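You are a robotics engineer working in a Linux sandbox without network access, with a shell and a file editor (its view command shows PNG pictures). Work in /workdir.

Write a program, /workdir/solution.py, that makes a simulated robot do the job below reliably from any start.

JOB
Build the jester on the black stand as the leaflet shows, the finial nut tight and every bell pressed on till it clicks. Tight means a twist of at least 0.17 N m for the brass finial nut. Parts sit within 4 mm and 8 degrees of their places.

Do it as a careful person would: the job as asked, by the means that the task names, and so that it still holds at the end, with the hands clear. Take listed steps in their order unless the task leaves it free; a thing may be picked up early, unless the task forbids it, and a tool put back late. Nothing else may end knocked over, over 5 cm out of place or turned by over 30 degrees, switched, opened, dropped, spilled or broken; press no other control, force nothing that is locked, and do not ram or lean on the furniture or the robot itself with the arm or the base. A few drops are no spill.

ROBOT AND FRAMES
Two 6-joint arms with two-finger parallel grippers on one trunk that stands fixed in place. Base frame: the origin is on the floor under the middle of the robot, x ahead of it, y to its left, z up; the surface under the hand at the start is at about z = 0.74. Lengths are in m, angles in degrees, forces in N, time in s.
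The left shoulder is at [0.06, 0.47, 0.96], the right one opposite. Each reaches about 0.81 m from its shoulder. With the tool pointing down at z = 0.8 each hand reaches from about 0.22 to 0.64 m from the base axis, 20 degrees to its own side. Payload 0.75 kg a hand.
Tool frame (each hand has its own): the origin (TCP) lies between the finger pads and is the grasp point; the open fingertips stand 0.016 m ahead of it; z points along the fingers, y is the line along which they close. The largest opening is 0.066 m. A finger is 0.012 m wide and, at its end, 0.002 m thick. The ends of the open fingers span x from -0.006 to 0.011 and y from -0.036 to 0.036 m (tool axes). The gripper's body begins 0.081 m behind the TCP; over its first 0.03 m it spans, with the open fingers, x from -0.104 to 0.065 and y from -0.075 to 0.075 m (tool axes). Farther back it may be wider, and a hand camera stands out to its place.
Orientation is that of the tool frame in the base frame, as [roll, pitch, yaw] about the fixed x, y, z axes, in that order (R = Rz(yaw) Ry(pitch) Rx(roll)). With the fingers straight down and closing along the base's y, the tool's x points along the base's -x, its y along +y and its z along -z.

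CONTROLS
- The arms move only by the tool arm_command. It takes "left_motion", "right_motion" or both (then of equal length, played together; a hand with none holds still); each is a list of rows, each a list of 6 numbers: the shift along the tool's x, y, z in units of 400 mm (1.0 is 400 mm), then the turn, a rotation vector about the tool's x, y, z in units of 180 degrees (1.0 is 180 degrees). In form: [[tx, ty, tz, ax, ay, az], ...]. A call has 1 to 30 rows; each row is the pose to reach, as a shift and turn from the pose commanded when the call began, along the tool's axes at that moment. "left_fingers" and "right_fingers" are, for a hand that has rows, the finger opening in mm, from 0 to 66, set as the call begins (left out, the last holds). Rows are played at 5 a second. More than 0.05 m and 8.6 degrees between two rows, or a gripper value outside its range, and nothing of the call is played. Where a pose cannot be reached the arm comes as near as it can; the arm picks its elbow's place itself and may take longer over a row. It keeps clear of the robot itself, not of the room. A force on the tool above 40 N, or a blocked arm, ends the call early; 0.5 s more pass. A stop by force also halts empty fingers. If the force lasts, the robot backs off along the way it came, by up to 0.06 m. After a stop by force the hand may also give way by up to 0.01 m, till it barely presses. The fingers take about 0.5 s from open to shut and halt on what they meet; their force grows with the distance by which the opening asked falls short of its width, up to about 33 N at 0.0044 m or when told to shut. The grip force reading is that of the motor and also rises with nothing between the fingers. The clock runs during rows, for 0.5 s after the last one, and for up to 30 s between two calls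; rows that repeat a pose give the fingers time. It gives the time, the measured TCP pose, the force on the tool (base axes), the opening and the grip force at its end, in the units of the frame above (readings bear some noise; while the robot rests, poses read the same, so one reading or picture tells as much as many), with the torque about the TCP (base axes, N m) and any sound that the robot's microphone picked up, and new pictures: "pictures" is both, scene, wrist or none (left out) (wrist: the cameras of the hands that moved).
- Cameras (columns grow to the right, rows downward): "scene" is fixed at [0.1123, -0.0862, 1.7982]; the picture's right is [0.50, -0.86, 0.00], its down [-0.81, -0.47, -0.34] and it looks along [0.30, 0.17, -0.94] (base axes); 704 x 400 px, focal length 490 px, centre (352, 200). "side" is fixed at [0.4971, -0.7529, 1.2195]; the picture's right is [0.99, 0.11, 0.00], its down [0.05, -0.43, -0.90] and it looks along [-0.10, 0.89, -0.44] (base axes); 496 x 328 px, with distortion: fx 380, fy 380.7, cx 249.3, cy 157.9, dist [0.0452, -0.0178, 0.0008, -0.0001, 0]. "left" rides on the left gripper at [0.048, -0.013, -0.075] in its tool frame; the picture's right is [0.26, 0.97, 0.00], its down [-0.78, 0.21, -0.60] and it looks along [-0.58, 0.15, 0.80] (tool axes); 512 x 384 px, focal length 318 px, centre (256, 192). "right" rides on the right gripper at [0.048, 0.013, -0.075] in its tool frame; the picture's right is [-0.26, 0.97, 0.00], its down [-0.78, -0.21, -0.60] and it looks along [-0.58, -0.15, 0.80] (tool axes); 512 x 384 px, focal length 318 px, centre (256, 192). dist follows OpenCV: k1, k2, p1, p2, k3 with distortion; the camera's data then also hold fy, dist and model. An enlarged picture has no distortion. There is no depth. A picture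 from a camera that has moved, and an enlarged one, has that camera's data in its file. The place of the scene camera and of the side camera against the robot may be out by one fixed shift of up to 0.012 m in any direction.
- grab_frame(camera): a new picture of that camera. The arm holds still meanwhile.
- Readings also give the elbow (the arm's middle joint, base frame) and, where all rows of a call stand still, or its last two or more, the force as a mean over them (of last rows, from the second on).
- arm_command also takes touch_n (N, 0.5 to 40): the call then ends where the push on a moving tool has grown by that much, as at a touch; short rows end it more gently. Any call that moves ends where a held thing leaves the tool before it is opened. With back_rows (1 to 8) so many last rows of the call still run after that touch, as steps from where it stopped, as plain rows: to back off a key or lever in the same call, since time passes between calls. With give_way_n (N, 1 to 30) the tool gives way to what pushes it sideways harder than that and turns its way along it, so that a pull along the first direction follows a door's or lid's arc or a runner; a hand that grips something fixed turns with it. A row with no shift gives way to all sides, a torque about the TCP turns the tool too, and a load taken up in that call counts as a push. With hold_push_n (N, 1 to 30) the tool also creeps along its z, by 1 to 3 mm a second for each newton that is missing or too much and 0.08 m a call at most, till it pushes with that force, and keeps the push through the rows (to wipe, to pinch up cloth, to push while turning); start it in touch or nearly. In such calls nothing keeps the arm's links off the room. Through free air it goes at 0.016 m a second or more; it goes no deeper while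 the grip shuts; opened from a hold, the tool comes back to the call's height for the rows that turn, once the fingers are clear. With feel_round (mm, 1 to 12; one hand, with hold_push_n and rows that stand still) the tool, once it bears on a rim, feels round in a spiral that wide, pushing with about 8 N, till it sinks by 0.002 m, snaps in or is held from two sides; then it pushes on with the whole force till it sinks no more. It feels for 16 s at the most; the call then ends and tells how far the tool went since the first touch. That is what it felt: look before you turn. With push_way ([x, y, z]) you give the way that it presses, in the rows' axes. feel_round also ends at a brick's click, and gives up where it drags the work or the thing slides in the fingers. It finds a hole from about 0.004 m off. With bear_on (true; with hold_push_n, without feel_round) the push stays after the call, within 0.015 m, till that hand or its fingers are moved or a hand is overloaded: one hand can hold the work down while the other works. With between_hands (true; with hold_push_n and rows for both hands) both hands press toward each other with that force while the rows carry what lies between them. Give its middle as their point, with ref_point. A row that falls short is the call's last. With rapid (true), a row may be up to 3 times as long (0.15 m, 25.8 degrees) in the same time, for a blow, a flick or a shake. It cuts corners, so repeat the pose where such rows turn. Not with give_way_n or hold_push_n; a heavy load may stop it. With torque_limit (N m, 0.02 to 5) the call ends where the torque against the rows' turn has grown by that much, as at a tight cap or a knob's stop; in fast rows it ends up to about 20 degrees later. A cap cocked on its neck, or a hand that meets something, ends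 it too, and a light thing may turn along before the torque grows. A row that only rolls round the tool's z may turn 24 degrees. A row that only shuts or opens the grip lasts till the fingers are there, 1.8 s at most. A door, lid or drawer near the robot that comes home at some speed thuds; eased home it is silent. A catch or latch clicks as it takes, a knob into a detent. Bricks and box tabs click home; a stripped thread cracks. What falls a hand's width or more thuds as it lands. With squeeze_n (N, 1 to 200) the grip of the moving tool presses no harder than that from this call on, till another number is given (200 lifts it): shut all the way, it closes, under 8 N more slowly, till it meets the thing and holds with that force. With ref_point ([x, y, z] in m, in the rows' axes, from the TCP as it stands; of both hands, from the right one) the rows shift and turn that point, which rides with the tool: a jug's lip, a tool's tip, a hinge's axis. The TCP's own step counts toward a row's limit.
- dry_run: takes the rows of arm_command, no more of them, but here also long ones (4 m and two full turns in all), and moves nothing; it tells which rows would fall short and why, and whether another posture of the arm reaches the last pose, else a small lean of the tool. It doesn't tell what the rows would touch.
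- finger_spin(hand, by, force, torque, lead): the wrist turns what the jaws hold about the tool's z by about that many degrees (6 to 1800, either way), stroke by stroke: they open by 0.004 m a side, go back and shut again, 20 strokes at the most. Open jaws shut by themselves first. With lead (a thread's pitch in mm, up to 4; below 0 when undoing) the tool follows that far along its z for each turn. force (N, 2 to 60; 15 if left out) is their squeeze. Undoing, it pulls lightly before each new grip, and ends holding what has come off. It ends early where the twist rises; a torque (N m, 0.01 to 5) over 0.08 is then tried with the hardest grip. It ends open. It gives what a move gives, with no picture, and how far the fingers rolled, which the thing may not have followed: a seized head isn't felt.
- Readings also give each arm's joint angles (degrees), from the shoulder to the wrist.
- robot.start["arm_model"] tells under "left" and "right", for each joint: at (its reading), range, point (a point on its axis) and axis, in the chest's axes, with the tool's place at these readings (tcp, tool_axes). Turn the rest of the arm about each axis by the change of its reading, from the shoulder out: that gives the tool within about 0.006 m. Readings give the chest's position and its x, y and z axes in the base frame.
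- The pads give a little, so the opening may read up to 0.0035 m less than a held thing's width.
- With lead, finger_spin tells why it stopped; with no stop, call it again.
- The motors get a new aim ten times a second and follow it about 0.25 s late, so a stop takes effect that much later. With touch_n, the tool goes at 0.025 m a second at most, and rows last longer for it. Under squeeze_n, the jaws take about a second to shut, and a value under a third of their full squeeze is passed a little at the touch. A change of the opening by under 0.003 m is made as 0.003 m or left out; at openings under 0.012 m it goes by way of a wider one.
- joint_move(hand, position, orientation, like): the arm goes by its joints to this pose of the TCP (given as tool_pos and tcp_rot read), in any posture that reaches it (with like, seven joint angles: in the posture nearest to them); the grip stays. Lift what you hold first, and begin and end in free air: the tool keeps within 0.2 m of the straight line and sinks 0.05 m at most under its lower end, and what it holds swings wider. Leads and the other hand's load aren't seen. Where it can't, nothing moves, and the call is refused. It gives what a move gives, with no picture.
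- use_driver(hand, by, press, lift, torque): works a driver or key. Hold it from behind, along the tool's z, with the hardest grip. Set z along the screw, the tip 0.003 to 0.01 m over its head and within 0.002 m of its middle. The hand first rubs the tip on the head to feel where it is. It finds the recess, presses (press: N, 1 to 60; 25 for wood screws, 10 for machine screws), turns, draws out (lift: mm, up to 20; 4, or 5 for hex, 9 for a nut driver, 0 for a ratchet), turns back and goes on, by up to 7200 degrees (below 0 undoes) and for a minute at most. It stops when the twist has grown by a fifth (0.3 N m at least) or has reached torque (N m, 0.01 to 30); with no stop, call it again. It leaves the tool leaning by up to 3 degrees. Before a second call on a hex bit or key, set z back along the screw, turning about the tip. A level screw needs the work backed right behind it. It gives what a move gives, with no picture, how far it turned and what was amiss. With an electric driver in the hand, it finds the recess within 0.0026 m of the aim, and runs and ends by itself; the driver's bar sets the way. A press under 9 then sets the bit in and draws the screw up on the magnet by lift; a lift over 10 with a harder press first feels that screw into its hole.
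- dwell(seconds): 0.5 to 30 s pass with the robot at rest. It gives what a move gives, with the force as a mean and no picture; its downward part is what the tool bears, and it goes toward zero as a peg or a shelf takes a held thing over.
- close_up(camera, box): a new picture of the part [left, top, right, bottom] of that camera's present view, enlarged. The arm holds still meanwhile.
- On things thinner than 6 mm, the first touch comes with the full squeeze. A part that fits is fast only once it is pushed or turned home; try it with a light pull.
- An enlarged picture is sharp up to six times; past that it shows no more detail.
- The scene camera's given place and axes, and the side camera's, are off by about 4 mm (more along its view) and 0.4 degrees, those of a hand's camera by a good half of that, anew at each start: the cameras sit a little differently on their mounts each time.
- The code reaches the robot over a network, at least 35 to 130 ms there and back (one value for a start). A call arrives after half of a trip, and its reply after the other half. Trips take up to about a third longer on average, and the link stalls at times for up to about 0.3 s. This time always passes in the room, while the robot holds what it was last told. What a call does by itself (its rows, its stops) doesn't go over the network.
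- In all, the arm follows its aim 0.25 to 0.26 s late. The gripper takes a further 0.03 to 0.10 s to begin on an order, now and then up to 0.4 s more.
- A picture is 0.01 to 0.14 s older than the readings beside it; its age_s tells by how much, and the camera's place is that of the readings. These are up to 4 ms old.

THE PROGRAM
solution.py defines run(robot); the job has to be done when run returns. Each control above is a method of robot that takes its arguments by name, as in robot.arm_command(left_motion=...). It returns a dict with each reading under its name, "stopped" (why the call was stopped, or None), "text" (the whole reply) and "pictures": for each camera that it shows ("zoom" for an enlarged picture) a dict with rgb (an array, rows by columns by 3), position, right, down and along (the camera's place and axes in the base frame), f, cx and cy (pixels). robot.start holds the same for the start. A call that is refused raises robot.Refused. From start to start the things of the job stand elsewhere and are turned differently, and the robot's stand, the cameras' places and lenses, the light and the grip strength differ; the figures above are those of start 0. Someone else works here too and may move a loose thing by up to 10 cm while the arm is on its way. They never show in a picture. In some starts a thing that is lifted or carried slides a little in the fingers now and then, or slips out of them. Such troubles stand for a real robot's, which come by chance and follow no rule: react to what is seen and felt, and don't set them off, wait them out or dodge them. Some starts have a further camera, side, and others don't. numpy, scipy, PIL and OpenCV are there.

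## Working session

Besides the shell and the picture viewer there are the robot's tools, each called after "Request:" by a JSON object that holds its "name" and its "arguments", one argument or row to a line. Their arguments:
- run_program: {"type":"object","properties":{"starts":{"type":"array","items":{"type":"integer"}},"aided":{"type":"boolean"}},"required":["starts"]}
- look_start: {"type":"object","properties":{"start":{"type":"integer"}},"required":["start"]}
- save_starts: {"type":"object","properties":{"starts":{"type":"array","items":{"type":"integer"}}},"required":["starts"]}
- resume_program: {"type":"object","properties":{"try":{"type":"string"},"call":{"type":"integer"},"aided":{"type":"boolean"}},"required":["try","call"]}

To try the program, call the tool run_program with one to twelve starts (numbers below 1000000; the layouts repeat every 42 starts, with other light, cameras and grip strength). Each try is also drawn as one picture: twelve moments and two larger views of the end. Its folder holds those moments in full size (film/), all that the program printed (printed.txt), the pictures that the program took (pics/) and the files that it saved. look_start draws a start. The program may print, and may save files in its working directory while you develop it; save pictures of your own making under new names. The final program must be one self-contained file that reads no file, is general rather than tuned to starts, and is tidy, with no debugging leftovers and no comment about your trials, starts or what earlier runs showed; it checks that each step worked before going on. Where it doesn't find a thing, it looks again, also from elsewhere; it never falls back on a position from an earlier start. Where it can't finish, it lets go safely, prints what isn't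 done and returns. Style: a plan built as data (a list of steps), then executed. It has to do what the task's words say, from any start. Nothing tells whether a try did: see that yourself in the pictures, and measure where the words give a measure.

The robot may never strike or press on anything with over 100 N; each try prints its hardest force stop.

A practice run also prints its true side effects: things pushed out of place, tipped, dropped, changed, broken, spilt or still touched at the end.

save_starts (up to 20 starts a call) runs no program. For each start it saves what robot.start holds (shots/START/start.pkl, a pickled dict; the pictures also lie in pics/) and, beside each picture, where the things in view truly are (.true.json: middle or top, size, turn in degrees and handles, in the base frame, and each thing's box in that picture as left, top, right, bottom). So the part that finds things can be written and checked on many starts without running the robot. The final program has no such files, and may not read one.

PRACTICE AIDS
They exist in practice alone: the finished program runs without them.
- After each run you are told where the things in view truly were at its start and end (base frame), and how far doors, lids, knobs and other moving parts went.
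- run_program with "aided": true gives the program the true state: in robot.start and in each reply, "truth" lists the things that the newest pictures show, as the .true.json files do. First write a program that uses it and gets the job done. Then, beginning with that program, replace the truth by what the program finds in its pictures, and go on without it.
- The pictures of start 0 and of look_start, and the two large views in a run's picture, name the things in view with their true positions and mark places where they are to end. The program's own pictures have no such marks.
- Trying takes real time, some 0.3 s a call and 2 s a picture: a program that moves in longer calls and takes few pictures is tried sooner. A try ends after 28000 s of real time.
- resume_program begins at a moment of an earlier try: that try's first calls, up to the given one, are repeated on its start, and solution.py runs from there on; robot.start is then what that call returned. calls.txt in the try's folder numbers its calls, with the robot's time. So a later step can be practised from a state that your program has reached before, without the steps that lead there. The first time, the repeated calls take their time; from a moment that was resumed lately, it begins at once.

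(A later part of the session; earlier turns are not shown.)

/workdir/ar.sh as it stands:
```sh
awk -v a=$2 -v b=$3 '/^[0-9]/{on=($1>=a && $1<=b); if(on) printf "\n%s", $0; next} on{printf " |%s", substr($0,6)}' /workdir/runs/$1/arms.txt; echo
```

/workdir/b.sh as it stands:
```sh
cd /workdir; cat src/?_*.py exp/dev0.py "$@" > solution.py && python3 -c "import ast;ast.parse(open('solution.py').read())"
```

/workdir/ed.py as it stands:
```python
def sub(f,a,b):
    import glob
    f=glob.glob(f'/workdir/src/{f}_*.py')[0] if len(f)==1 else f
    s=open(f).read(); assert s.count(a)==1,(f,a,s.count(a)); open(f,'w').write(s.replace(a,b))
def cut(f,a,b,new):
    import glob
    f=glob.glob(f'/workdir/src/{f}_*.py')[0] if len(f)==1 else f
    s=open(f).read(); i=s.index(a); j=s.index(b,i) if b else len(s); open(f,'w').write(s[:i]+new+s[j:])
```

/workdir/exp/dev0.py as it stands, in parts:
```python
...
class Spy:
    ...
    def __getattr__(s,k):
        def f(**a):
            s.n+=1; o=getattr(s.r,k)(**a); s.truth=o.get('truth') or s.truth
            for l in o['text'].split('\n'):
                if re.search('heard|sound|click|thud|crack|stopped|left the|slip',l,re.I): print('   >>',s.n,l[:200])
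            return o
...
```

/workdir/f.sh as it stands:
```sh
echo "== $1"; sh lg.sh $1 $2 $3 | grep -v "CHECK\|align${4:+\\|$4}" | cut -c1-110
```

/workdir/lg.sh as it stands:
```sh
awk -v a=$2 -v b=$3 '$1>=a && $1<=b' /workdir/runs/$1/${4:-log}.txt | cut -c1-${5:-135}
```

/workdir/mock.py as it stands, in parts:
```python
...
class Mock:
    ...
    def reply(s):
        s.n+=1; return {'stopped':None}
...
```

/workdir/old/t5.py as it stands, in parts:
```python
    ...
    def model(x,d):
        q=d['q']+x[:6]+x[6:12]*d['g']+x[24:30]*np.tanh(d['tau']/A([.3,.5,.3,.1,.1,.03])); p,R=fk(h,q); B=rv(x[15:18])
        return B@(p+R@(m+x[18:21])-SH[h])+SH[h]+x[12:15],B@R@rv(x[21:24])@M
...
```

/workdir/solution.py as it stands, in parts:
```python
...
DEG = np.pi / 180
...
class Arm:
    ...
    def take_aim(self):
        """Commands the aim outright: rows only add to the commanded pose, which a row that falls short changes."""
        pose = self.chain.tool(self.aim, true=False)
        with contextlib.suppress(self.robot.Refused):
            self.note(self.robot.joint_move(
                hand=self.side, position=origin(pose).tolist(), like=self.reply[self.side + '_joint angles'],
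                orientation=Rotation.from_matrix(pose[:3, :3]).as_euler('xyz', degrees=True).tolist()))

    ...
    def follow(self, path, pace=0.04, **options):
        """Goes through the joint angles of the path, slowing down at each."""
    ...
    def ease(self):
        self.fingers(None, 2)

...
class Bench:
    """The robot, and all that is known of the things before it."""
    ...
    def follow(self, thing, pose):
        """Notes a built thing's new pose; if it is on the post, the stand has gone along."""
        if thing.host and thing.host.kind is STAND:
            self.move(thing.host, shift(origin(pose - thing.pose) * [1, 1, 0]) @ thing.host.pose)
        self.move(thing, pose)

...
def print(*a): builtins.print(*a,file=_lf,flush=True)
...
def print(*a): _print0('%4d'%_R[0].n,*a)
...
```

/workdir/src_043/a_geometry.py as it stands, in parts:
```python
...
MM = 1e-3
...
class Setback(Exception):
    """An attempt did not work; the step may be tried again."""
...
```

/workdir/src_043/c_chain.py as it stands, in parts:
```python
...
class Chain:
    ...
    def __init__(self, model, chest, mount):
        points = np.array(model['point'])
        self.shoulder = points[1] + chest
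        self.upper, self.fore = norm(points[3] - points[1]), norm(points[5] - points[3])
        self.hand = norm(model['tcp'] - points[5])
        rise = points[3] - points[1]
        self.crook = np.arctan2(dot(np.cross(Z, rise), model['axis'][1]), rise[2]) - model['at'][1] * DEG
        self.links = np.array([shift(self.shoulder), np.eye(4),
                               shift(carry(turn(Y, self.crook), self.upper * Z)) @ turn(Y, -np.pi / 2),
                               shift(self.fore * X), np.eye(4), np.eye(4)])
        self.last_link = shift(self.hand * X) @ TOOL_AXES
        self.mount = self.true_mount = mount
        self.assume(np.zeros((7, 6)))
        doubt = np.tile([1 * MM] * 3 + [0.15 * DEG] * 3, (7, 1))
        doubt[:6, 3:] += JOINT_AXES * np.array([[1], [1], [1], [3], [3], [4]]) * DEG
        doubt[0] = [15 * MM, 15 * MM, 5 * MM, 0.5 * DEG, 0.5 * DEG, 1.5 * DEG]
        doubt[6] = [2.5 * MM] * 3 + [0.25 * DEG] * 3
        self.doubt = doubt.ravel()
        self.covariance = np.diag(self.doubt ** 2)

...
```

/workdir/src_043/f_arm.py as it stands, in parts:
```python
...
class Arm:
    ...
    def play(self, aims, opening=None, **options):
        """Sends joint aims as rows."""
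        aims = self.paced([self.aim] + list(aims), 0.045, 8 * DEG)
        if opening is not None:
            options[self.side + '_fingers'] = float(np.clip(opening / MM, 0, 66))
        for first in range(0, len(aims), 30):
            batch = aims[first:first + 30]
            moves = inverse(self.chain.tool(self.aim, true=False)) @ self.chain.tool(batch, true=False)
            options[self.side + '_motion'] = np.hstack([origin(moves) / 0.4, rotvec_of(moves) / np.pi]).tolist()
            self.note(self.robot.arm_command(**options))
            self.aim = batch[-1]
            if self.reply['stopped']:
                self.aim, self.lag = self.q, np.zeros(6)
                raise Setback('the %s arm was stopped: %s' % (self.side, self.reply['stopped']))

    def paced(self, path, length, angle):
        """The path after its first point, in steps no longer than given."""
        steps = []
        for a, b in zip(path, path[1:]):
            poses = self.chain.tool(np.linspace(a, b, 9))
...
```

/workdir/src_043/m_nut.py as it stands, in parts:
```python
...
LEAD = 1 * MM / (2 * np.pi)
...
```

```bash
cd /workdir && sh lg.sh 040_start59 2036 2068 | cut -c1-150; sh ar.sh 040_start59 2054 2062 | cut -c1-170;  sh ar.sh 043_start99 196 204 | cut -c1-170; cat src/?_*.py > solution.py; cat >> solution.py <<'E'
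def run(robot):
    B=Bench(robot); f=open('log.txt','w')
    def tell(tag,a):
        t=[l for l in a.reply['text'].split('\n') if not l.startswith(('left_','right_','chest','t:','truth'))]
        print(tag,(a.q/DEG).round(1),((a.goal-a.q)/DEG).round(1),t,[k for k in a.reply if not k.startswith(('left_','right_','chest'))],file=f,flush=True)
    for a in B.arms: a.take_aim()
    l,a=B.arms
    for q1 in (40,69,70.0,70.5,73):
        a.follow([np.array([-30,q1,25,0,16,0])*DEG]); tell('q1 %s'%q1,a)
    a.ease(); tell('ease',a)
    a.take_aim(); tell('aim',a)
    a.follow([np.array([-30,20,70,0,40,0])*DEG]); tell('back',a); a.take_aim()
    l.follow([np.array([-55,20,70,0,40,0])*DEG]); tell('left',l)
    for q0 in (30,40,45,50):
        try: a.follow([np.array([q0,20,70,0,40,0])*DEG])
        except Setback as s: print(s,file=f)
        tell('q0 %s'%q0,a)
    a.take_aim(); tell('aim',a)
    a.ease(); tell('ease',a)
    a.take_aim(); tell('aim',a)
E
```

```text
2044    inspect gold bell 0.35 [372.0 -119.6 757.3] moved 16.0 tilt 73 #337
2055    follow_host green horn 0.30 [-0.3 -0.8 0.7 -0.1 0.1 0.1] #338
2055    sight_host green horn 0.28 [0.3 0.5 0.1 0.0 0.0 1.1] #339
2055   take left gold bell cost 0.5 w 17/27 lean 50 tilt 0 [0.3 0.0 10.6]
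2061    close_on gold bell 0.34 [0.6 -0.7 0.0 -0.1 -0.1 -0.8] #340
2068 Setback: the fingers do not get round the gold bell
2068 CHECKPOINT 2068 setback
2068   free_hands

2056 l q [-50.38 21.80 67.60 13.65 74.37 -51.93] tip [429.7 95.8 1014.9] F [1.1 -1.0 -1.4] w 27.1 | fingers goal-q [0.01 0.23 -0.36 0.08 0.11 0.02] tipgoal [430.7 95.1 10
2057 l q [-73.39 30.37 70.77 42.04 46.26 110.00] tip [344.6 -96.8 988.4] F [0.4 -1.4 3.5] w 27.1
2058 l q [-73.82 45.29 78.70 68.52 33.76 79.58] tip [351.2 -105.1 828.0] F [1.0 -1.6 3.1] w 27.1 | follow goal-q [0.08 4.19 1.33 6.60 -3.44 -7.67] tipgoal [345.5 -103.6 7
2062 l q [-72.46 47.77 75.84 69.06 31.90 81.31] tip [364.1 -113.1 819.6] F [-3.5 9.2 3.2] w 27.1 | glide goal-q [-0.15 4.14 1.46 6.63 -2.94 -8.55] tipgoal [356.1 -109.9 7

196 r q [43.89 68.77 32.39 33.33 48.43 -36.50] tip [502.9 86.0 797.3] F [-5.7 -4.4 10.8] w 17.5 | bear goal-q [1.31 2.23 -14.39 -11.49 14.21 11.55] tipgoal [497.2 81.9 83
197 r q [45.83 67.39 34.59 25.97 44.53 -34.15] tip [503.5 89.2 795.0] F [-0.4 1.4 11.0] w 17.5 | bear goal-q [1.37 3.61 -16.59 -11.43 16.38 10.23] tipgoal [499.0 85.0 827
198 r q [44.81 67.66 39.07 42.36 35.72 -48.39] tip [511.5 102.0 794.8] F [-0.3 -0.3 12.6] w 17.1 | fingers goal-q [1.03 -0.27 -4.47 -16.38 8.82 14.24] tipgoal [503.5 89.2
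199 r q [43.86 69.80 41.33 64.25 30.93 -67.93] tip [518.6 109.8 788.7] F [2.4 1.9 5.3] w 27.4 | fingers goal-q [0.95 -2.14 -2.26 -21.89 4.79 19.55] tipgoal [511.5 102.0 7
200 r q [40.43 63.61 59.81 99.25 33.91 -104.35] tip [517.2 73.6 790.6] F [7.1 5.7 -4.5] w 27.4 | glide goal-q [1.29 -5.30 0.70 -21.92 -3.43 20.34] tipgoal [508.2 72.3 811
201 l q [-39.07 20.57 98.36 -2.50 31.29 46.96] tip [458.8 136.0 885.8] F [-2.5 1.7 -2.6] w 66.1 | fingers goal-q [0.13 0.02 -0.07 -0.04 -0.05 -0.10] tipgoal [460.0 136.5 
202 r q [-43.13 -10.91 120.39 7.39 65.28 -10.14] tip [285.1 -654.9 952.8] F [6.1 -4.8 0.2] w 27.4 | follow goal-q [8.13 -9.09 -15.39 -7.39 19.72 10.14] tipgoal [283.4 -63
203 r q [-35.55 -20.19 105.28 0.16 85.01 -0.36] tip [281.1 -631.0 1075.2] F [0.9 -1.3 -4.2] w 27.4
204 l q [-44.82 29.98 94.22 -24.77 58.57 60.22] tip [312.8 106.7 817.7] F [1.8 -2.1 3.5] w 66.1 | follow goal-q [0.10 0.12 -0.04 -0.01 0.09 -0.12] tipgoal [313.1 107.3 81
```

Request:
{"name": "run_program", "arguments": {
  "starts": [0],
  "aided": true
}}

```text
start 0: the program ran to its end; ended at 40 s after 20 calls; force stops 0; side effects: none; picture: runs/044_start0/film.png
truly, at the start (base frame, m): black jester stand middle [0.47, 0.14, 0.827], turned -45.0 degrees; purple ruff middle [0.542, 0.363, 0.757], turned -160.0 degrees; yellow frill middle [0.427, 0.505, 0.755], turned -90.0 degrees; masked jester head middle [0.375, 0.409, 0.777], turned 92.0 degrees; harlequin crown middle [0.38, 0.275, 0.76], turned -70.0 degrees; red horn middle [0.549, -0.268, 0.748], turned 179.0 degrees; green horn middle [0.539, -0.138, 0.796], turned 0.0 degrees; red horn middle [0.601, -0.224, 0.756], turned 68.0 degrees; green horn middle [0.627, -0.192, 0.754], turned -122.0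 degrees; brass finial nut middle [0.328, 0.519, 0.762], turned 119.0 degrees; silver bell middle [0.34, 0.16, 0.76], turned -56.0 degrees; gold bell middle [0.34, -0.013, 0.759], turned 38.0 degrees; silver bell middle [0.303, 0.113, 0.76], turned 35.0 degrees; gold bell middle [0.404, -0.241, 0.759], turned 13.0 degrees; silver bell middle [0.303, -0.203, 0.76], turned 14.0 degrees; gold bell middle [0.305, 0.212, 0.759], turned -162.0 degrees
truly, at the end (base frame, m): black jester stand middle [0.47, 0.14, 0.827], turned -45.0 degrees; purple ruff middle [0.542, 0.363, 0.757], turned -160.0 degrees; yellow frill middle [0.427, 0.505, 0.755], turned -90.0 degrees; masked jester head middle [0.375, 0.409, 0.777], turned 92.0 degrees; harlequin crown middle [0.38, 0.275, 0.76], turned -70.0 degrees; red horn middle [0.549, -0.268, 0.748], turned 179.0 degrees; green horn middle [0.539, -0.138, 0.796], turned 0.0 degrees; red horn middle [0.601, -0.224, 0.756], turned 68.0 degrees; green horn middle [0.627, -0.192, 0.754], turned -122.0 degrees; brass finial nut middle [0.328, 0.519, 0.762], turned 119.0 degrees; silver bell middle [0.34, 0.16, 0.76], turned -56.0 degrees; gold bell middle [0.34, -0.013, 0.759], turned 38.0 degrees; silver bell middle [0.303, 0.113, 0.76], turned 35.0 degrees; gold bell middle [0.404, -0.241, 0.759], turned 13.0 degrees; silver bell middle [0.303, -0.203, 0.76], turned 14.0 degrees; gold bell middle [0.305, 0.212, 0.759], turned -162.0 degrees
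```

```bash
cd /workdir && cut -c1-520 runs/044_start0/log.txt; sed -n 2055,2061p runs/040_start59/calls.txt; sh ar.sh 040_start59 2062 2074 | cut -c1-150
```

```text
q1 40 [-30.   39.9  25.7   0.3  15.9  -0.1] [ 0.   0.1 -0.7 -0.3  0.1  0.1] ["right joints allow a turn about the tool's z of: [170.0, -170.0]"] ['stopped', 'text', 't', "right joints allow a turn about the tool's z of", 'truth', 'pictures']
q1 69 [-30.   70.3  23.8  -0.9  16.9   0.8] [ 0.  -1.3  1.2  0.9 -0.9 -0.8] ["right joints allow a turn about the tool's z of: [170.0, -170.0]"] ['stopped', 'text', 't', "right joints allow a turn about the tool's z of", 'truth', 'pictures']
q1 70.0 [-30.   70.4  25.    0.3  16.2  -0.4] [ 0.  -0.4 -0.  -0.3 -0.2  0.4] ["right joints allow a turn about the tool's z of: [170.0, -170.0]"] ['stopped', 'text', 't', "right joints allow a turn about the tool's z of", 'truth', 'pictures']
q1 70.5 [-30.   70.3  26.2   0.9  15.5  -0.8] [ 0.   0.2 -1.2 -0.9  0.5  0.8] ["right joints allow a turn about the tool's z of: [0.0, 0.0]"] ['stopped', 'text', 't', "right joints allow a turn about the tool's z of", 'truth', 'pictures']
q1 73 [-30.   70.4  27.5   0.3  14.8  -0.5] [ 0.   2.6 -2.5 -0.3  1.2  0.5] ['right hand out of reach, approached as far as the arm can: row 1 (row 1: joint 2 at its end (1 is at the shoulder); short by 0.011 m and 1.0 degrees)', "right joints allow a turn about the tool's z of: [170.0, -170.0]"] ['stopped', 'text', 't', 'right hand out of reach, approached as far as the arm can', "right joints allow a turn about the tool's z of", 'truth', 'pictures']
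ease [-30.   69.5  28.7   0.3  14.1  -0.5] [ 0.   0.9 -1.2  0.   0.7  0. ] ["right joints allow a turn about the tool's z of: [180.0, -170.0]"] ['stopped', 'text', 't', "right joints allow a turn about the tool's z of", 'truth', 'pictures']
aim [-30.   69.5  27.8   0.3  14.8  -0.5] [ 0.   0.9 -0.3  0.   0.   0. ] [] ['stopped', 'text', 't', 'truth', 'pictures']
back [-29.9  20.1  69.8  -0.2  40.1   0.1] [-0.1 -0.1  0.2  0.2 -0.1 -0.1] ["right joints allow a turn about the tool's z of: [170.0, -170.0]"] ['stopped', 'text', 't', "right joints allow a turn about the tool's z of", 'truth', 'pictures']
left [-54.9  20.4  69.5  -0.3  40.5   0.4] [-0.1 -0.4  0.5  0.3 -0.5 -0.4] ["left joints allow a turn about the tool's z of: [170.0, -170.0]"] ['stopped', 'text', 't', "left joints allow a turn about the tool's z of", 'truth', 'pictures']
q0 30 [29.9 20.4 70.2  0.1 40.  -0. ] [ 0.1 -0.4 -0.2 -0.1  0.   0. ] ["right joints allow a turn about the tool's z of: [170.0, -170.0]"] ['stopped', 'text', 't', "right joints allow a turn about the tool's z of", 'truth', 'pictures']
q0 40 [40.  20.4 69.8 -0.3 40.4  0.4] [-0.  -0.4  0.2  0.3 -0.4 -0.4] ["right joints allow a turn about the tool's z of: [170.0, -170.0]"] ['stopped', 'text', 't', "right joints allow a turn about the tool's z of", 'truth', 'pictures']
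q0 45 [45.1 20.4 69.9 -0.6 40.2  0.5] [-0.1 -0.4  0.1  0.6 -0.2 -0.5] ["right joints allow a turn about the tool's z of: [170.0, -170.0]"] ['stopped', 'text', 't', "right joints allow a turn about the tool's z of", 'truth', 'pictures']
q0 50 [45.6 20.4 69.9 -1.7 40.4 -0.5] [ 4.4 -0.4  0.1  1.7 -0.4  0.5] ["right joints allow a turn about the tool's z of: [170.0, -40.0]"] ['stopped', 'text', 't', "right joints allow a turn about the tool's z of", 'truth', 'pictures']
aim [45.6 20.4 69.9 -1.7 40.4 -0.5] [ 4.4 -0.4  0.1  1.7 -0.4  0.5] ["right joints allow a turn about the tool's z of: [170.0, -40.0]"] ['stopped', 'text', 't', "right joints allow a turn about the tool's z of", 'truth', 'pictures']
ease [45.5 20.4 69.6 -1.9 40.8 -0.3] [ 0.1 -0.   0.3  0.2 -0.4 -0.2] ["right joints allow a turn about the tool's z of: [170.0, -170.0]"] ['stopped', 'text', 't', "right joints allow a turn about the tool's z of", 'truth', 'pictures']
aim [45.4 20.4 69.6 -1.7 40.9 -0.4] [ 0.2 -0.   0.4  0.  -0.5 -0.2] [] ['stopped', 'text', 't', 'truth', 'pictures']
2055 3680.4 s close_up
2056 3682.0 s arm_command
2057 3688.6 s arm_command
2058 3690.6 s arm_command
2059 3690.7 s grab_frame
2060 3690.8 s close_up
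2061 3692.8 s arm_command

2062 l q [-72.46 47.77 75.84 69.06 31.90 81.31] tip [364.1 -113.1 819.6] F [-3.5 9.2 3.2] w 27.1 | glide goal-q [-0.15 4.14 1.46 6.63 -2.94 -8.55] tip
2063 l q [-71.91 49.67 73.45 67.91 31.95 82.08] tip [370.8 -116.3 812.1] F [-2.6 8.5 3.3] w 27.1 | settle goal-q [-0.13 4.02 1.53 7.10 -3.29 -8.10] ti
2064 l q [-71.94 50.03 73.67 67.93 31.58 82.21] tip [369.1 -115.7 806.6] F [-2.7 9.4 3.8] w 27.1 | settle goal-q [-0.10 3.66 1.31 7.07 -2.92 -8.24] ti
2065 l q [-72.01 50.13 74.15 67.92 31.49 82.23] tip [367.4 -113.7 802.3] F [-3.5 9.5 3.6] w 27.1 | settle goal-q [-0.03 3.56 0.83 7.08 -2.83 -8.26] ti
2066 l q [-72.05 50.23 74.92 68.74 31.37 81.32] tip [366.2 -110.8 797.6] F [-3.9 8.5 3.3] w 27.1 | settle goal-q [0.01 3.47 0.07 6.26 -2.71 -7.35] tip
2067 l q [-71.90 50.56 74.82 68.59 30.90 81.60] tip [366.4 -111.0 794.1] F [-1.4 6.8 3.7] w 27.1 | settle goal-q [-0.14 3.13 0.16 6.42 -2.24 -7.62] ti
2068 l q [-71.03 54.35 70.21 67.51 30.75 83.49] tip [377.9 -118.5 779.5] F [-4.3 9.9 4.9] w 27.1 | glide goal-q [0.09 3.03 -0.24 5.65 -2.58 -6.59] tip
2069 l q [-71.00 52.26 69.02 61.25 34.03 91.18] tip [380.9 -115.1 800.8] F [0.1 0.9 -4.7] w 27.1 | fingers goal-q [-0.03 2.08 1.19 6.26 -3.28 -7.68] t
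2070 l q [-71.00 53.60 70.38 67.63 31.09 83.41] tip [379.5 -118.7 787.1] F [1.2 -1.8 3.0] w 27.1
2071 r q [-34.97 -20.47 105.16 -0.40 85.61 -0.53] tip [292.6 -634.4 1075.3] F [0.6 0.2 -3.1] w 65.3 | fingers goal-q [0.04 0.05 -0.06 -0.01 -0.19 0.04
2072 r q [-34.97 -20.47 105.16 -0.40 85.61 -0.53] tip [292.6 -634.4 1075.3] F [1.4 0.8 -4.5] w 65.3
2073 l q [-7.55 2.21 86.92 16.03 70.52 47.95] tip [502.0 466.4 1065.8] F [9.5 -1.3 2.2] w 27.1
2074 l q [34.87 -20.88 105.19 0.37 85.40 0.13] tip [283.7 622.5 1077.7] F [5.9 3.4 2.9] w 27.1 | follow goal-q [0.13 0.88 -0.19 -0.37 -0.40 -0.13] tip
```

```bash
cd /workdir && cat > /tmp/e.py <<'E'
import sys; sys.path.insert(0,'/workdir')
from ed import *
sub('c','''        self.hand = norm(model['tcp'] - points[5])
''','''        self.hand = norm(model['tcp'] - points[5])
        self.ranges = (np.delete(model['range'], 2, 0) + [0.4, -0.4]).T * DEG
''')
sub('f','''        aims = self.paced([self.aim] + list(aims), 0.045, 8 * DEG)
''','''        aims = self.paced([self.aim, *np.clip(aims, *self.chain.ranges)], 0.045, 8 * DEG)
''')
sub('f','''                raise Setback('the %s arm was stopped: %s' % (self.side, self.reply['stopped']))
''','''                raise Setback('the %s arm was stopped: %s' % (self.side, self.reply['stopped']))
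            if 'out of reach' in self.reply['text']:
                self.aim = self.q + self.lag
                self.take_aim()
                raise Setback('the %s arm fell short' % self.side)
''')
sub('exp/dev0.py',"left the|slip'","left the|slip|short|reach'")
sub('exp/dev0.py',"l[:200]","l[:260]")
E
python3 /tmp/e.py; sh f.sh 043_start91 2960 3170 'grip\|align\|follow\|look crown\|look nut' | cut -c1-170 | tail -50; cat src/m_nut.py
```

```text
== 043_start91
2974    feel 7 3 1 4 8 1 5 7 3 7 4 6 4 9 6 2
2975    look 180 lean 0 h 0.34 turned 0.5 yaw 143.0 [389.3 64.9 895.3] TRUE nut 50.0 crown -127.0 stand -37.0 
2996    feel 7 6 4 5 6 3 1 6 3 4 7 1 5 6 5 5
2997    look 180 lean 0 h 0.21 turned 0.1 yaw 142.9 [388.9 65.1 895.2] TRUE nut 5.0 crown -127.0 stand -37.0 #
3019    feel 7 8 4 6 8 5 6 2 4 4 5 3 6 5 5 4
3020    look 180 lean 0 h 0.23 turned 0.2 yaw 142.7 [388.6 66.0 895.2] TRUE nut -40.0 crown -127.0 stand -37.0
3045    feel 7 3 2 5 7 3 7 6 6 2 6 3 4 3 5 2
3046    look 180 lean 0 h 0.24 turned 0.0 yaw 142.7 [387.9 66.1 895.2] TRUE nut -85.0 crown -127.0 stand -37.0
3071    feel 7 3 2 3 9 2 5 7 5 6 5 5 0 3 3 4
3072    look 180 lean 0 h -0.32 turned 0.1 yaw 142.6 [387.6 66.4 894.6] TRUE nut -128.0 crown -127.0 stand -37
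3094    feel 7 3 8 7 4 6 10 7 5 3 4 5 5 8 6 3
3095    look 180 lean 0 h -0.40 turned 0.1 yaw 142.6 [387.6 67.0 894.5] TRUE nut -174.0 crown -127.0 stand -37
3116    feel 7 4 3 5 -3 5 7 1 8 2 5 5 4 6 5 6
3117    look 180 lean 0 h -0.43 turned 0.5 yaw 142.0 [386.5 66.9 894.5] TRUE nut 141.0 crown -128.0 stand -38.
3139    feel 7 6 9 7 7 6 2 5 6 4 6 1 4 4 5 0
3140    look 180 lean 0 h -0.45 turned 0.0 yaw 142.0 [386.3 67.3 894.5] TRUE nut 96.0 crown -128.0 stand -38.0
3164    feel 7 -0 4 5 7 6 7 9 7 9 10 11 8 11 16 14
3165    look 180 lean 0 h -0.64 turned 4.3 yaw 137.7 [385.9 69.6 894.3] TRUE nut 53.0 crown -132.0 stand -40.0
3165 Setback: the nut does not get tight
3165 END real 8214 cpu 367


# ---------------------------------------------------------------- the nut

LEAD = 1 * MM / (2 * np.pi)
TIGHT, AMPLY_TIGHT = 0.18, 0.25
TURNING_GRASPS = round_grasps(25, 9.5, 4.5, [0])[0]


class Turner:
    """Turns the nut about the post's axis in strokes, the hand leaning if it cannot stand upright there."""

    def __init__(self, bench, arm):
        self.bench, self.arm = bench, arm
        (self.stand,), (self.crown,), (self.nut,) = map(bench.those, (STAND, CROWN, NUT))
        room, angles, options = Room(bench, arm, bench.bodies(self.nut)), np.arange(0, -720, -7.5) * DEG, []
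        for grasp in TURNING_GRASPS:
            lean = abs(grasp.frame[0, 2])
            self.grasp = shift(-grasp.frame[0, 3] * (lean < 0.01) * X) @ grasp.frame
            q = self.joints(angles)
            costs = np.where((leeway(q) > 4 * DEG) & (room.clearance(q, grasp.opening) > MM), strain(q), np.inf)
            for count in (25, 19, 14, 10, 7):
                means = np.lib.stride_tricks.sliding_window_view(costs, count).mean(1)
                options.append((0.5 * means.min() + 4 * lean + 30 / count, self.grasp, angles[means.argmin():][:count]))
        self.cost, self.grasp, self.angles = cheapest(options)
        self.home = origin(self.stand.pose)

    def tools(self, angles, shifts=0.):
        return shift(origin(self.nut.pose) + shifts) @ turn(Z, angles) @ self.grasp

    def joints(self, angles, shifts=0.):
        return self.arm.chain.joints(self.tools(angles, shifts), rounds=5)

    def look(self):
        """Sees where the crown is now; returns the nut's height over it, and how far the crown has turned."""
        bench, crown, nut = self.bench, self.crown, self.nut
        pictures = [bench.shoot(self.arm, origin(nut.pose), 0.036)]
        seen = max((fit(CROWN.shape, pose, free([1.2 * MM, 1.2 * MM, 0], [0, 0, 3]), pictures, bench.bodies(crown))
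                    for pose in crown.pose @ turn(Z, np.arange(10, -50, -5) * DEG)), key=lambda f: f.share)
        if seen.share < 0.45 * CROWN.clarity:
            raise Setback('the crown is not where it was')
        turned = -gap(crown.pose, seen.pose)[5]
        bench.move(self.stand, seen.pose @ inverse(crown.pose) @ self.stand.pose)
        starts = shift(origin(crown.pose) + np.outer(CROWN_HOLE[2] + np.arange(7), MM * Z))
        nut.pose = bench.refit(nut, free([0, 0, 0.6 * MM], 0), pictures, starts).pose
        return nut.pose[2, 3] - crown.pose[2, 3] - CROWN_HOLE[2] * MM, turned

    def grip(self):
        self.arm.settle(self.tools(self.angles[0]), -Z, within=0.6 * MM)
        self.arm.fingers(0, 5)
        if self.arm.width < 18 * MM:
            raise Setback('the fingers missed the nut')

    def turn(self, angles, push):
        """Turns on, bearing down and drawing a creeping stand back; returns the motors' twist, friction included."""
        arm, angles, back = self.arm, np.atleast_1d(angles), (self.home - origin(self.stand.pose)) * [1, 1, 0]
        turned, pull = self.angles[0] - angles, unit(back) * 3 * MM * ramp(norm(back), 0.01, 0.02)
        shifts = np.outer(turned, -LEAD * Z) + np.outer(ramp(turned, 0, 45 * DEG), pull)
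        arm.play(arm.led(self.joints(angles, shifts), arm.load(PINCH, -push * Z)))
        return -arm.wrench @ gap(*arm.chain.tool(self.joints(angles[-1] - np.array([0, DEG])), true=False)) / DEG

    def release(self):
        self.arm.ease()
        self.arm.fingers(TURNING_GRASPS.opening[0], 2)

    def turn_back(self, angle):
        self.arm.play(self.arm.led(self.joints(np.r_[angle, self.angles[self.angles >= angle][::-1]], MM * Z)))
        self.arm.take_aim()

    def run_down(self):
        """Turns in long strokes till the nut is nearly down; returns how far it still has to go."""
        to_go = np.inf
        while True:
            height, turned = self.look()
            to_go = min(to_go, height)
            angles = self.angles[LEAD * (self.angles[0] - self.angles) < to_go - 0.5 * MM]
            if len(angles) < 7 or turned > 15 * DEG:
                break
            self.grip()
            self.turn(angles, 4)
            self.release()
            self.turn_back(angles[-1])
            to_go -= 0.6 * LEAD * np.ptp(angles)
        if height > 2 * MM:
            raise Setback('the nut does not go down')
        return height

    def feel(self, push, enough):
        """Makes a short stroke step by step, till the twist is enough; returns the twists."""
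        twists = []
        for angle in np.linspace(*self.angles[[0, 6]], 16)[1:]:
            twists.append(self.turn(angle, push))
            if len(twists) > 5 and np.median(twists[-3:]) > enough:
                break
        self.release()
        self.turn_back(angle)
        return twists

    def tighten(self, height):
        """Turns with the hardest grip till the twist is ample, or the fingers have slipped twice on the tight nut."""
        idle, twists = np.median(self.feel(0, np.inf)), [0]
        for _ in range(int((height + MM) / LEAD / np.ptp(self.angles[:7]))):
            self.grip()
            twists.append(median_filter(self.feel(7, idle + AMPLY_TIGHT), 3, mode='constant').max() - idle)
            self.look()
            if twists[-1] > AMPLY_TIGHT or min(twists[-2:]) > TIGHT:
                return print('The nut is tight with %.2f N m' % max(twists))
        raise Setback('the nut does not get tight')


def screw_tight(bench, place, crown):
    turner = min((Turner(bench, arm) for arm in bench.arms), key=lambda turner: turner.cost)
    if turner.cost == np.inf:
        raise Setback('neither hand has room to turn the nut')
    arm = turner.arm
    sight_host(bench, arm, crown, origin(place.seat))
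    tool = turner.tools(turner.angles[0])
    bench.travel(arm, arm.chain.joints(backed(tool, STAND_OFF)), TURNING_GRASPS.opening[0])
    arm.glide(backed(tool, 3 * MM))
    turner.tighten(turner.run_down())
    let_go(arm)
    follow_face(bench, arm)
```

```bash
cd /workdir && python3 -c "
from ed import *
sub('m','int((height + MM) / LEAD','int((max(height, 0) + 1.5 * MM) / LEAD')"; sh f.sh 043_start92 2540 2870 'rock\|grip\|align\|press' | cut -c1-120 | head -70
```

```text
== 043_start92
2553    take_bearings red horn 0.15 [-0.9 -1.3 -0.5 0.0 -0.0 0.6] #440
2553    take_bearings red horn 0.24 [-3.4 0.2 -4.5 0.9 2.7 0.8] #441
2553    bearings [-6.9 -13.1 17.7] slip 7 vantages 1
2561    sink [0.3 0.3 8.8] -> [-3.4 0.1 -1.6] True F [-0.7 0.4 11.5] lean 9
2564    take_bearings red horn 0.03 [0.2 -0.1 0.2 0.0 -0.0 -0.6] #444
2564    take_bearings red horn 0.12 [-2.6 -4.3 1.4 -0.9 -1.6 -1.7] #445
2564 Setback: the red horn has moved
2564   free_hands
2569   set_down
2579 FIT gold bell t 4851 real 6149
2591    inspect gold bell 0.47 [327.7 21.6 760.2] moved 0.4 tilt 0 #447
2603    follow_host red horn 0.49 [-6.9 5.1 0.5 0.4 1.2 13.5] #448
2603    sight_host red horn 0.44 [-0.4 -0.0 -0.1 0.0 -0.0 0.3] #449
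2603   take right gold bell cost 0.2 w 17/27 lean 15 tilt 0 [0.0 0.3 10.2]
2609    reach_for gold bell 0.48 [-0.1 0.1 0.0 -0.0 0.4 -0.0] #450
2617    shut w 15.5 [-0.0 0.0 -1.2]
2633    take_bearings red horn 0.41 [1.1 -1.0 -0.6 0.0 -0.0 -1.6] #454
2633    take_bearings red horn 0.46 [1.7 -0.7 -0.0 -0.1 -0.8 -0.8] #455
2633    bearings [-1.2 -0.1 18.7] slip 0 vantages 1
2641    sink [0.0 0.1 8.5] -> [-6.2 0.2 0.2] True F [-2.0 -1.4 14.1] lean 16
2644    take_bearings red horn 0.12 [-1.9 -0.2 -0.6 -0.0 0.0 0.4] #458
2644    take_bearings red horn 0.42 [-0.9 -0.4 -0.0 -0.6 -5.2 0.4] #459
2644    bearings [-0.5 0.1 0.7] slip 0 vantages 1
2688    take_bearings red horn 0.14 [2.1 -0.5 -0.2 0.0 -0.0 0.2] #466
2688    take_bearings red horn 0.34 [-7.7 3.5 1.0 0.2 6.1 4.3] #467
2688    bearings [-1.1 -12.6 14.0] slip 19 vantages 1
2703    take_bearings red horn 0.14 [-0.4 0.1 -1.2 -0.0 0.0 -0.4] #470
2703    take_bearings red horn 0.28 [1.1 3.2 -3.7 2.4 -2.3 5.1] #471
2703    bearings [-0.0 -0.2 17.4] slip 0 vantages 1
2708    sink [-0.0 -0.2 8.7] -> [-1.9 -2.5 1.2] True F [5.4 9.1 9.7] lean 4
2711    take_bearings red horn 0.09 [-2.0 -1.3 -1.2 -0.0 -0.0 -0.4] #474
2711    take_bearings red horn 0.14 [-1.8 -0.7 -0.7 1.3 -0.6 0.5] #475
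2711 Setback: the red horn has moved
2711   free_hands
2716   set_down
2727 FIT gold bell t 5125 real 6552
2739    inspect gold bell 0.53 [328.0 20.4 759.8] moved 0.4 tilt 0 #477
2750    follow_host red horn 0.09 [-2.5 1.3 -2.4 -0.9 1.8 -1.9] #478
2750   find_stand
2768    find_stand ruff 0.50 [2.7 -3.4 0.0 -0.0 0.0 -4.4] #479
2768    find_stand ruff 0.52 [0.0 -0.0 0.0 -0.0 0.0 0.0] #480
2778    follow_face [0.0 0.0 0.0 -0.0 -0.0 -0.0] #481
2786    follow_host red horn 0.05 [-2.1 0.1 0.1 0.9 0.3 3.2] #482
2786   find_stand
2802    find_stand ruff 0.49 [0.2 -1.6 0.0 0.0 -0.0 -5.0] #483
2802    find_stand ruff 0.51 [-0.0 0.0 0.0 -0.0 0.0 0.0] #484
2812    follow_face [0.0 0.0 0.0 -0.0 0.0 -0.0] #485
2812    sight_host red horn 0.06 [0.1 -0.1 -0.2 0.0 0.0 1.5] #486
2812 Setback: the red horn is not where it was
2812   free_hands
2816 FIT gold bell t 5337 real 6728
2827    inspect gold bell 0.47 [328.0 20.4 760.0] moved 0.2 tilt 0 #487
2838    follow_host red horn 0.08 [3.6 -3.5 0.2 0.5 -1.9 -4.1] #488
2838   find_stand
2855    find_stand ruff 0.47 [0.2 -1.9 0.0 0.0 -0.0 -5.1] #489
2855    find_stand ruff 0.49 [-0.0 0.0 0.0 -0.0 0.0 -0.0] #490
2865    follow_face [0.0 0.0 0.0 -0.0 0.0 -0.0] #491
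2865    sight_host red horn 0.08 [-1.8 -1.2 -0.8 0.0 0.0 1.7] #492
2865 Setback: the red horn is not where it was
2865   free_hands
2869 FIT gold bell t 5458 real 6831
```

```bash
cd /workdir && ls && wc -l src/*.py && cat b.sh mk.sh && cat exp/trace.py exp/o.py
```

```text
ar.sh
b.sh
e1.py
e2.py
e3.py
e39.py
e39b.py
e39c.py
e4.py
e5.py
ed.py
exp
f.sh
last.sh
lg.sh
lib.py
m0.py
m0.txt
m1.py
m1.txt
m2.py
m2.txt
m3.py
m3.txt
m4.py
m4.txt
m5.py
m5.txt
m6.py
m6.txt
m7.py
m7.txt
m8.py
m8.txt
mk.sh
mock.py
mont.py
o1.txt
o2.txt
old
p1.py
p2.py
p3.py
p4.py
p5.py
p6.py
p7.py
pics
plot.py
q1.py
q10.py
q11.py
q12.py
q13.py
q14.py
q15.py
q16.py
q17.py
q18.py
q19.py
q2.py
q20.py
q21.py
q22.py
q23.py
q24.py
q25.py
q26.py
q27.py
q3.py
q4.py
q5.py
q6.py
q7.py
q8.py
q9.py
r1.py
r2.py
r3.py
r4.py
runs
s1.py
s2.py
s3.py
s4.py
s5.py
s6.py
shots
solution.py
src
src_033
src_037
src_038
src_039
src_040
src_042
src_043
start0
sum.sh
t1.py
u1.py
u3.py
u4.py
u5.py
u6.py
v
xs.py
xs.sh
   124 src/a_geometry.py
   315 src/b_shapes.py
   119 src/c_chain.py
   196 src/d_picture.py
   156 src/e_fit.py
   180 src/f_arm.py
   245 src/g_bench.py
   176 src/h_search.py
   167 src/i_handling.py
   104 src/j_survey.py
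   214 src/k_hands.py
   351 src/l_fitting.py
   122 src/m_nut.py
   193 src/n_plan.py
  2662 total
cd /workdir; cat src/?_*.py exp/dev0.py "$@" > solution.py && python3 -c "import ast;ast.parse(open('solution.py').read())"
for n in "$@"; do timeout 560 python3 mock.py runs/036_start$n/ck_006?.pkl > m$n.txt 2>&1; done
import sys
_R=[None]; _t0=time.time(); STOP=None; PROFILE=False; RESUMES={}; SHOW=True
_print0=print
def print(*a): _print0('%4d'%_R[0].n,*a)
def _v(x): return '['+' '.join('%.1f'%v for v in x)+']'
def _name(shape): return ([k.name for k in STOCK if k.shape is shape]+['?'])[0]
_fit=fit; _refit=Bench.refit
def refit(B,t,fr,pictures,poses=None,shape=None):
    f=_refit(B,t,fr,pictures,poses,shape); who=sys._getframe(1).f_code.co_name
    if who in ('reach_for','sight_host','is_seated','follow_host','take_bearings','align','look','follow_rack','find_stand'):
        print('  ',who,t.kind.name,'%.2f'%f.share,_v(gap(t.pose,f.pose)/U6),'#%d'%_k[0])
        if SHOW and (who!='align' or f.share<.5*t.kind.clarity): show(who+' '+t.kind.name,pictures,[(shape or t.kind.shape,f.pose)],B.bodies(t))
    return f
Bench.refit=refit
_views=Bench.views
def views(s,*a,**k): r=list(_views(s,*a,**k)); s_last[:]=r; return r
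s_last=[]; Bench.views=views
_inspect=inspect
def inspect(B,t):
    m=t.middle
    try: _inspect(B,t)
    finally:
      if s_last:
        f=_fit(*t.body,free(.1*MM,0),s_last[1],B.bodies(t),1); print('   inspect',t.kind.name,'%.2f'%f.share,_v(t.middle/MM),'moved %.1f tilt %.0f'%(norm(m-t.middle)/MM,np.arccos(min(1,t.pose[2,2]))/DEG),'#%d'%_k[0]); show('inspect',s_last[1],[t.body],B.bodies(t))
_cg=fit_grip
def fit_grip(B,a,ps):
    g=a.grip; t=a.held
    try: return _cg(B,a,ps)
    finally:
        sh=SLIT_BELLS.get(t.kind,t.kind.shape); f=_fit(sh,a.pose@a.grip,free(.1*MM,0),ps,B.bodies(t),1); d=shift(-PINCH)@a.grip@inverse(g)@shift(PINCH)
        print('   grip%d %.2f'%(len(ps),f.share),_v(gap(np.eye(4),d)/U6),'w %.1f'%(a.width/MM),'#%d'%_k[0]); show('grip',ps,[(sh,a.pose@a.grip)],B.bodies(t))
_tb=Guide.take_bearings
def _bear(s): _tb(s); print('   bearings',_v(s.miss/MM),'slip %.0f'%(s.slip/DEG),'vantages',len(s.vantages))
Guide.take_bearings=_bear
_wg=Guide.wriggle
def _wrig(s): r=_wg(s); print('    wriggle',r,_v(s.twist/DEG),_v(s.miss/MM)); return r
Guide.wriggle=_wrig
_fs=follow_face
def follow_face(B,a):
    S=B.those(STAND)[0]; p=S.pose; _fs(B,a); print('   follow_face',_v(gap(p,S.pose)/U6),'#%d'%_k[0]); show('stand',s_last[0],[t.body for t in B.things if t.host or t is S])
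_co=close_on
def close_on(B,a,t,g,*x):
    T=t.pose@g.frame; print('  take',a.side,t.kind.name,'cost %.1f w %.0f/%.0f lean %.0f tilt %.0f'%(g.cost,g.width/MM,g.opening/MM,np.arccos(-T[2,2])/DEG,np.arcsin(abs(T[2,1]))/DEG),_v(carry(g.frame,PINCH)/MM))
    _co(B,a,t,g,*x); print('   shut w %.1f'%(a.width/MM),_v((carry(a.grip@g.frame,FINGERTIP)-FINGERTIP)/MM))
_sink=Guide.sink
def sink(s,h,*a):
    m=s.miss; r=_sink(s,h,*a); print('   sink',_v(m/MM),'->',_v(s.miss/MM),r,'F',_v(s.arm.force),'lean %.0f'%(np.arccos(-s.arm.pose[2,2])/DEG)); return r
Guide.sink=sink
_press=Guide.press
def press(s,F): _press(s,F); print('    press',F,_v(s.miss/MM),'F',_v(s.arm.force))
Guide.press=press
def _wrap(name):
    f=globals()[name]
    def g(*a,**k): print(' ',name); return f(*a,**k)
    globals()[name]=g
for _n in ('relay','set_down','hand_over','look_for','free_hands','draw_out','find_stand'): _wrap(_n)
_af=open('arms.txt','w'); _note=Arm.note
def note(s,r):
    _note(s,r)
    if _R[0] and hasattr(s,'aim'): _af.write('%d %s q %s tip %s F %s w %.1f\n'%(_R[0].n,s.side[0],'['+' '.join('%.2f'%v for v in s.q/DEG)+']',_v(carry(s.pose,FINGERTIP)/MM),_v(s.force),s.width/MM)); _af.flush()
Arm.note=note
_play=Arm.play
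def play(s,*a,**k):
    _play(s,*a,**k); _af.write('      %s goal-q %s tipgoal %s\n'%(sys._getframe(1).f_code.co_name,'['+' '.join('%.2f'%v for v in (s.goal-s.q)/DEG)+']',_v(carry(s.chain.tool(s.goal),FINGERTIP)/MM)))
Arm.play=play
class Halt(Exception): pass
MAXSET=99; _fh=free_hands; _ns=[0]
def free_hands(B):
    if sys._getframe(1).f_code.co_name=='stand_back': return _fh(B)
    _ns[0]+=1
    _save(B,B.robot,'setback')
    if _ns[0]>MAXSET: raise Halt
    _fh(B)
_fo=fit_one
def fit_one(B,place,host):
    if any(t.host and t.kind is place.kind and norm(origin(t.pose-host.pose@place.seat))<.01 for t in B.things): return
    if STOP and place.kind.name.endswith(STOP): raise Halt
    print('FIT',place.kind.name,'t %.0f real %.0f'%(B.arms[0].reply['t'],time.time()-_t0)); _fo(B,place,host); B.arms[0].fingers(None,1); save(B,B.robot,place.kind.name)
_st=screw_tight
def screw_tight(B,place,host):
    if not getattr(B,'tight',0): print('SCREW t %.0f real %.0f'%(B.arms[0].reply['t'],time.time()-_t0)); _st(B,place,host); B.tight=1; B.arms[0].fingers(None,1); save(B,B.robot,'tight')
for _s in PLAN: _s.action=globals()[_s.action.__name__]
def _yaw(n): return ([t['yaw'] for t in _R[0].truth if n in t['name']]+[np.nan])[0]
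_tl=Turner.look
def _look(s):
    sh=s.bench.shoot; ps=[]; s.bench.shoot=lambda *x: ps.append(sh(*x)) or ps[-1]
    try: h,t=_tl(s)
    finally: del s.bench.shoot; show('look',ps,[s.crown.body,s.nut.body],s.bench.bodies(s.crown,s.nut))
    print('   look %.0f lean %.0f h %.2f turned %.1f yaw %.1f'%(np.ptp(s.angles)/DEG,np.arcsin(s.grasp[0,2])/DEG,h/MM,t/DEG,azimuth(s.crown.pose[:3,0])/DEG),_v(origin(s.nut.pose)/MM),'TRUE nut %.1f crown %.1f stand %.1f'%(_yaw('nut'),_yaw('crown'),_yaw('stand')),'#%d'%(_k[0]-1)); return h,t
Turner.look=_look
_tf=Turner.feel
def _feel(s,p,e): r=_tf(s,p,e); print('   feel',p,' '.join('%.0f'%(100*t) for t in r)); return r
Turner.feel=_feel
_ex=Arm.exert
def _exert(s,q,p,F):
    m=carry(s.pose,PINCH); _ex(s,q,p,F)
    if sys._getframe(1).f_code.co_name not in ('press',): print('    push',_v(F[0]),_v((carry(s.pose,PINCH)-m)/MM),'F',_v(s.force))
Arm.exert=_exert
_sv,_ms,_run,_Bench=survey,measure_stand,run,Bench
def survey(B):
    if not B.things: _sv(B); print('found',len(B.things))
def measure_stand(B):
    if not getattr(B,'measured',0): _ms(B); B.measured=1; B.arms[0].fingers(None,1); save(B,B.robot,'stand')
def resumed(robot):
    import glob
    t=robot.start['t']; n=os.getcwd().split('_start')[-1]
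    dt,f=min((abs(float(open(f).read())-t),f[:-2]) for f in glob.glob(f'/workdir/runs/*_start{n}/ck_*.pkl.t'))
    print('RESUME',f,dt); assert dt<3
    globals()['RESUME']=f; return restore(robot)
_save=save
def save(B,robot,name): _save(B,robot,name); open(f'ck_{robot.n:04d}.pkl.t','w').write(str(B.arms[0].reply['t']))
def run(robot):
    robot=_R[0]=Spy(robot)
    if robot.start['t']>0:
        B=resumed(robot); Bench.__init__=lambda s,r: s.__dict__.update({'setbacks':0,'dice':np.random.default_rng(0),**B.__dict__})
    import cProfile,pstats; pr=cProfile.Profile(time.process_time)
    if PROFILE: pr.enable()
    try: _run(robot)
    except Halt: pass
    except Exception: print(traceback.format_exc()); raise
    print('END real %.0f cpu %.0f'%(time.time()-_t0,time.process_time()))
    if PROFILE: pr.disable(); pr.dump_stats('prof')
MAXSET=12
```

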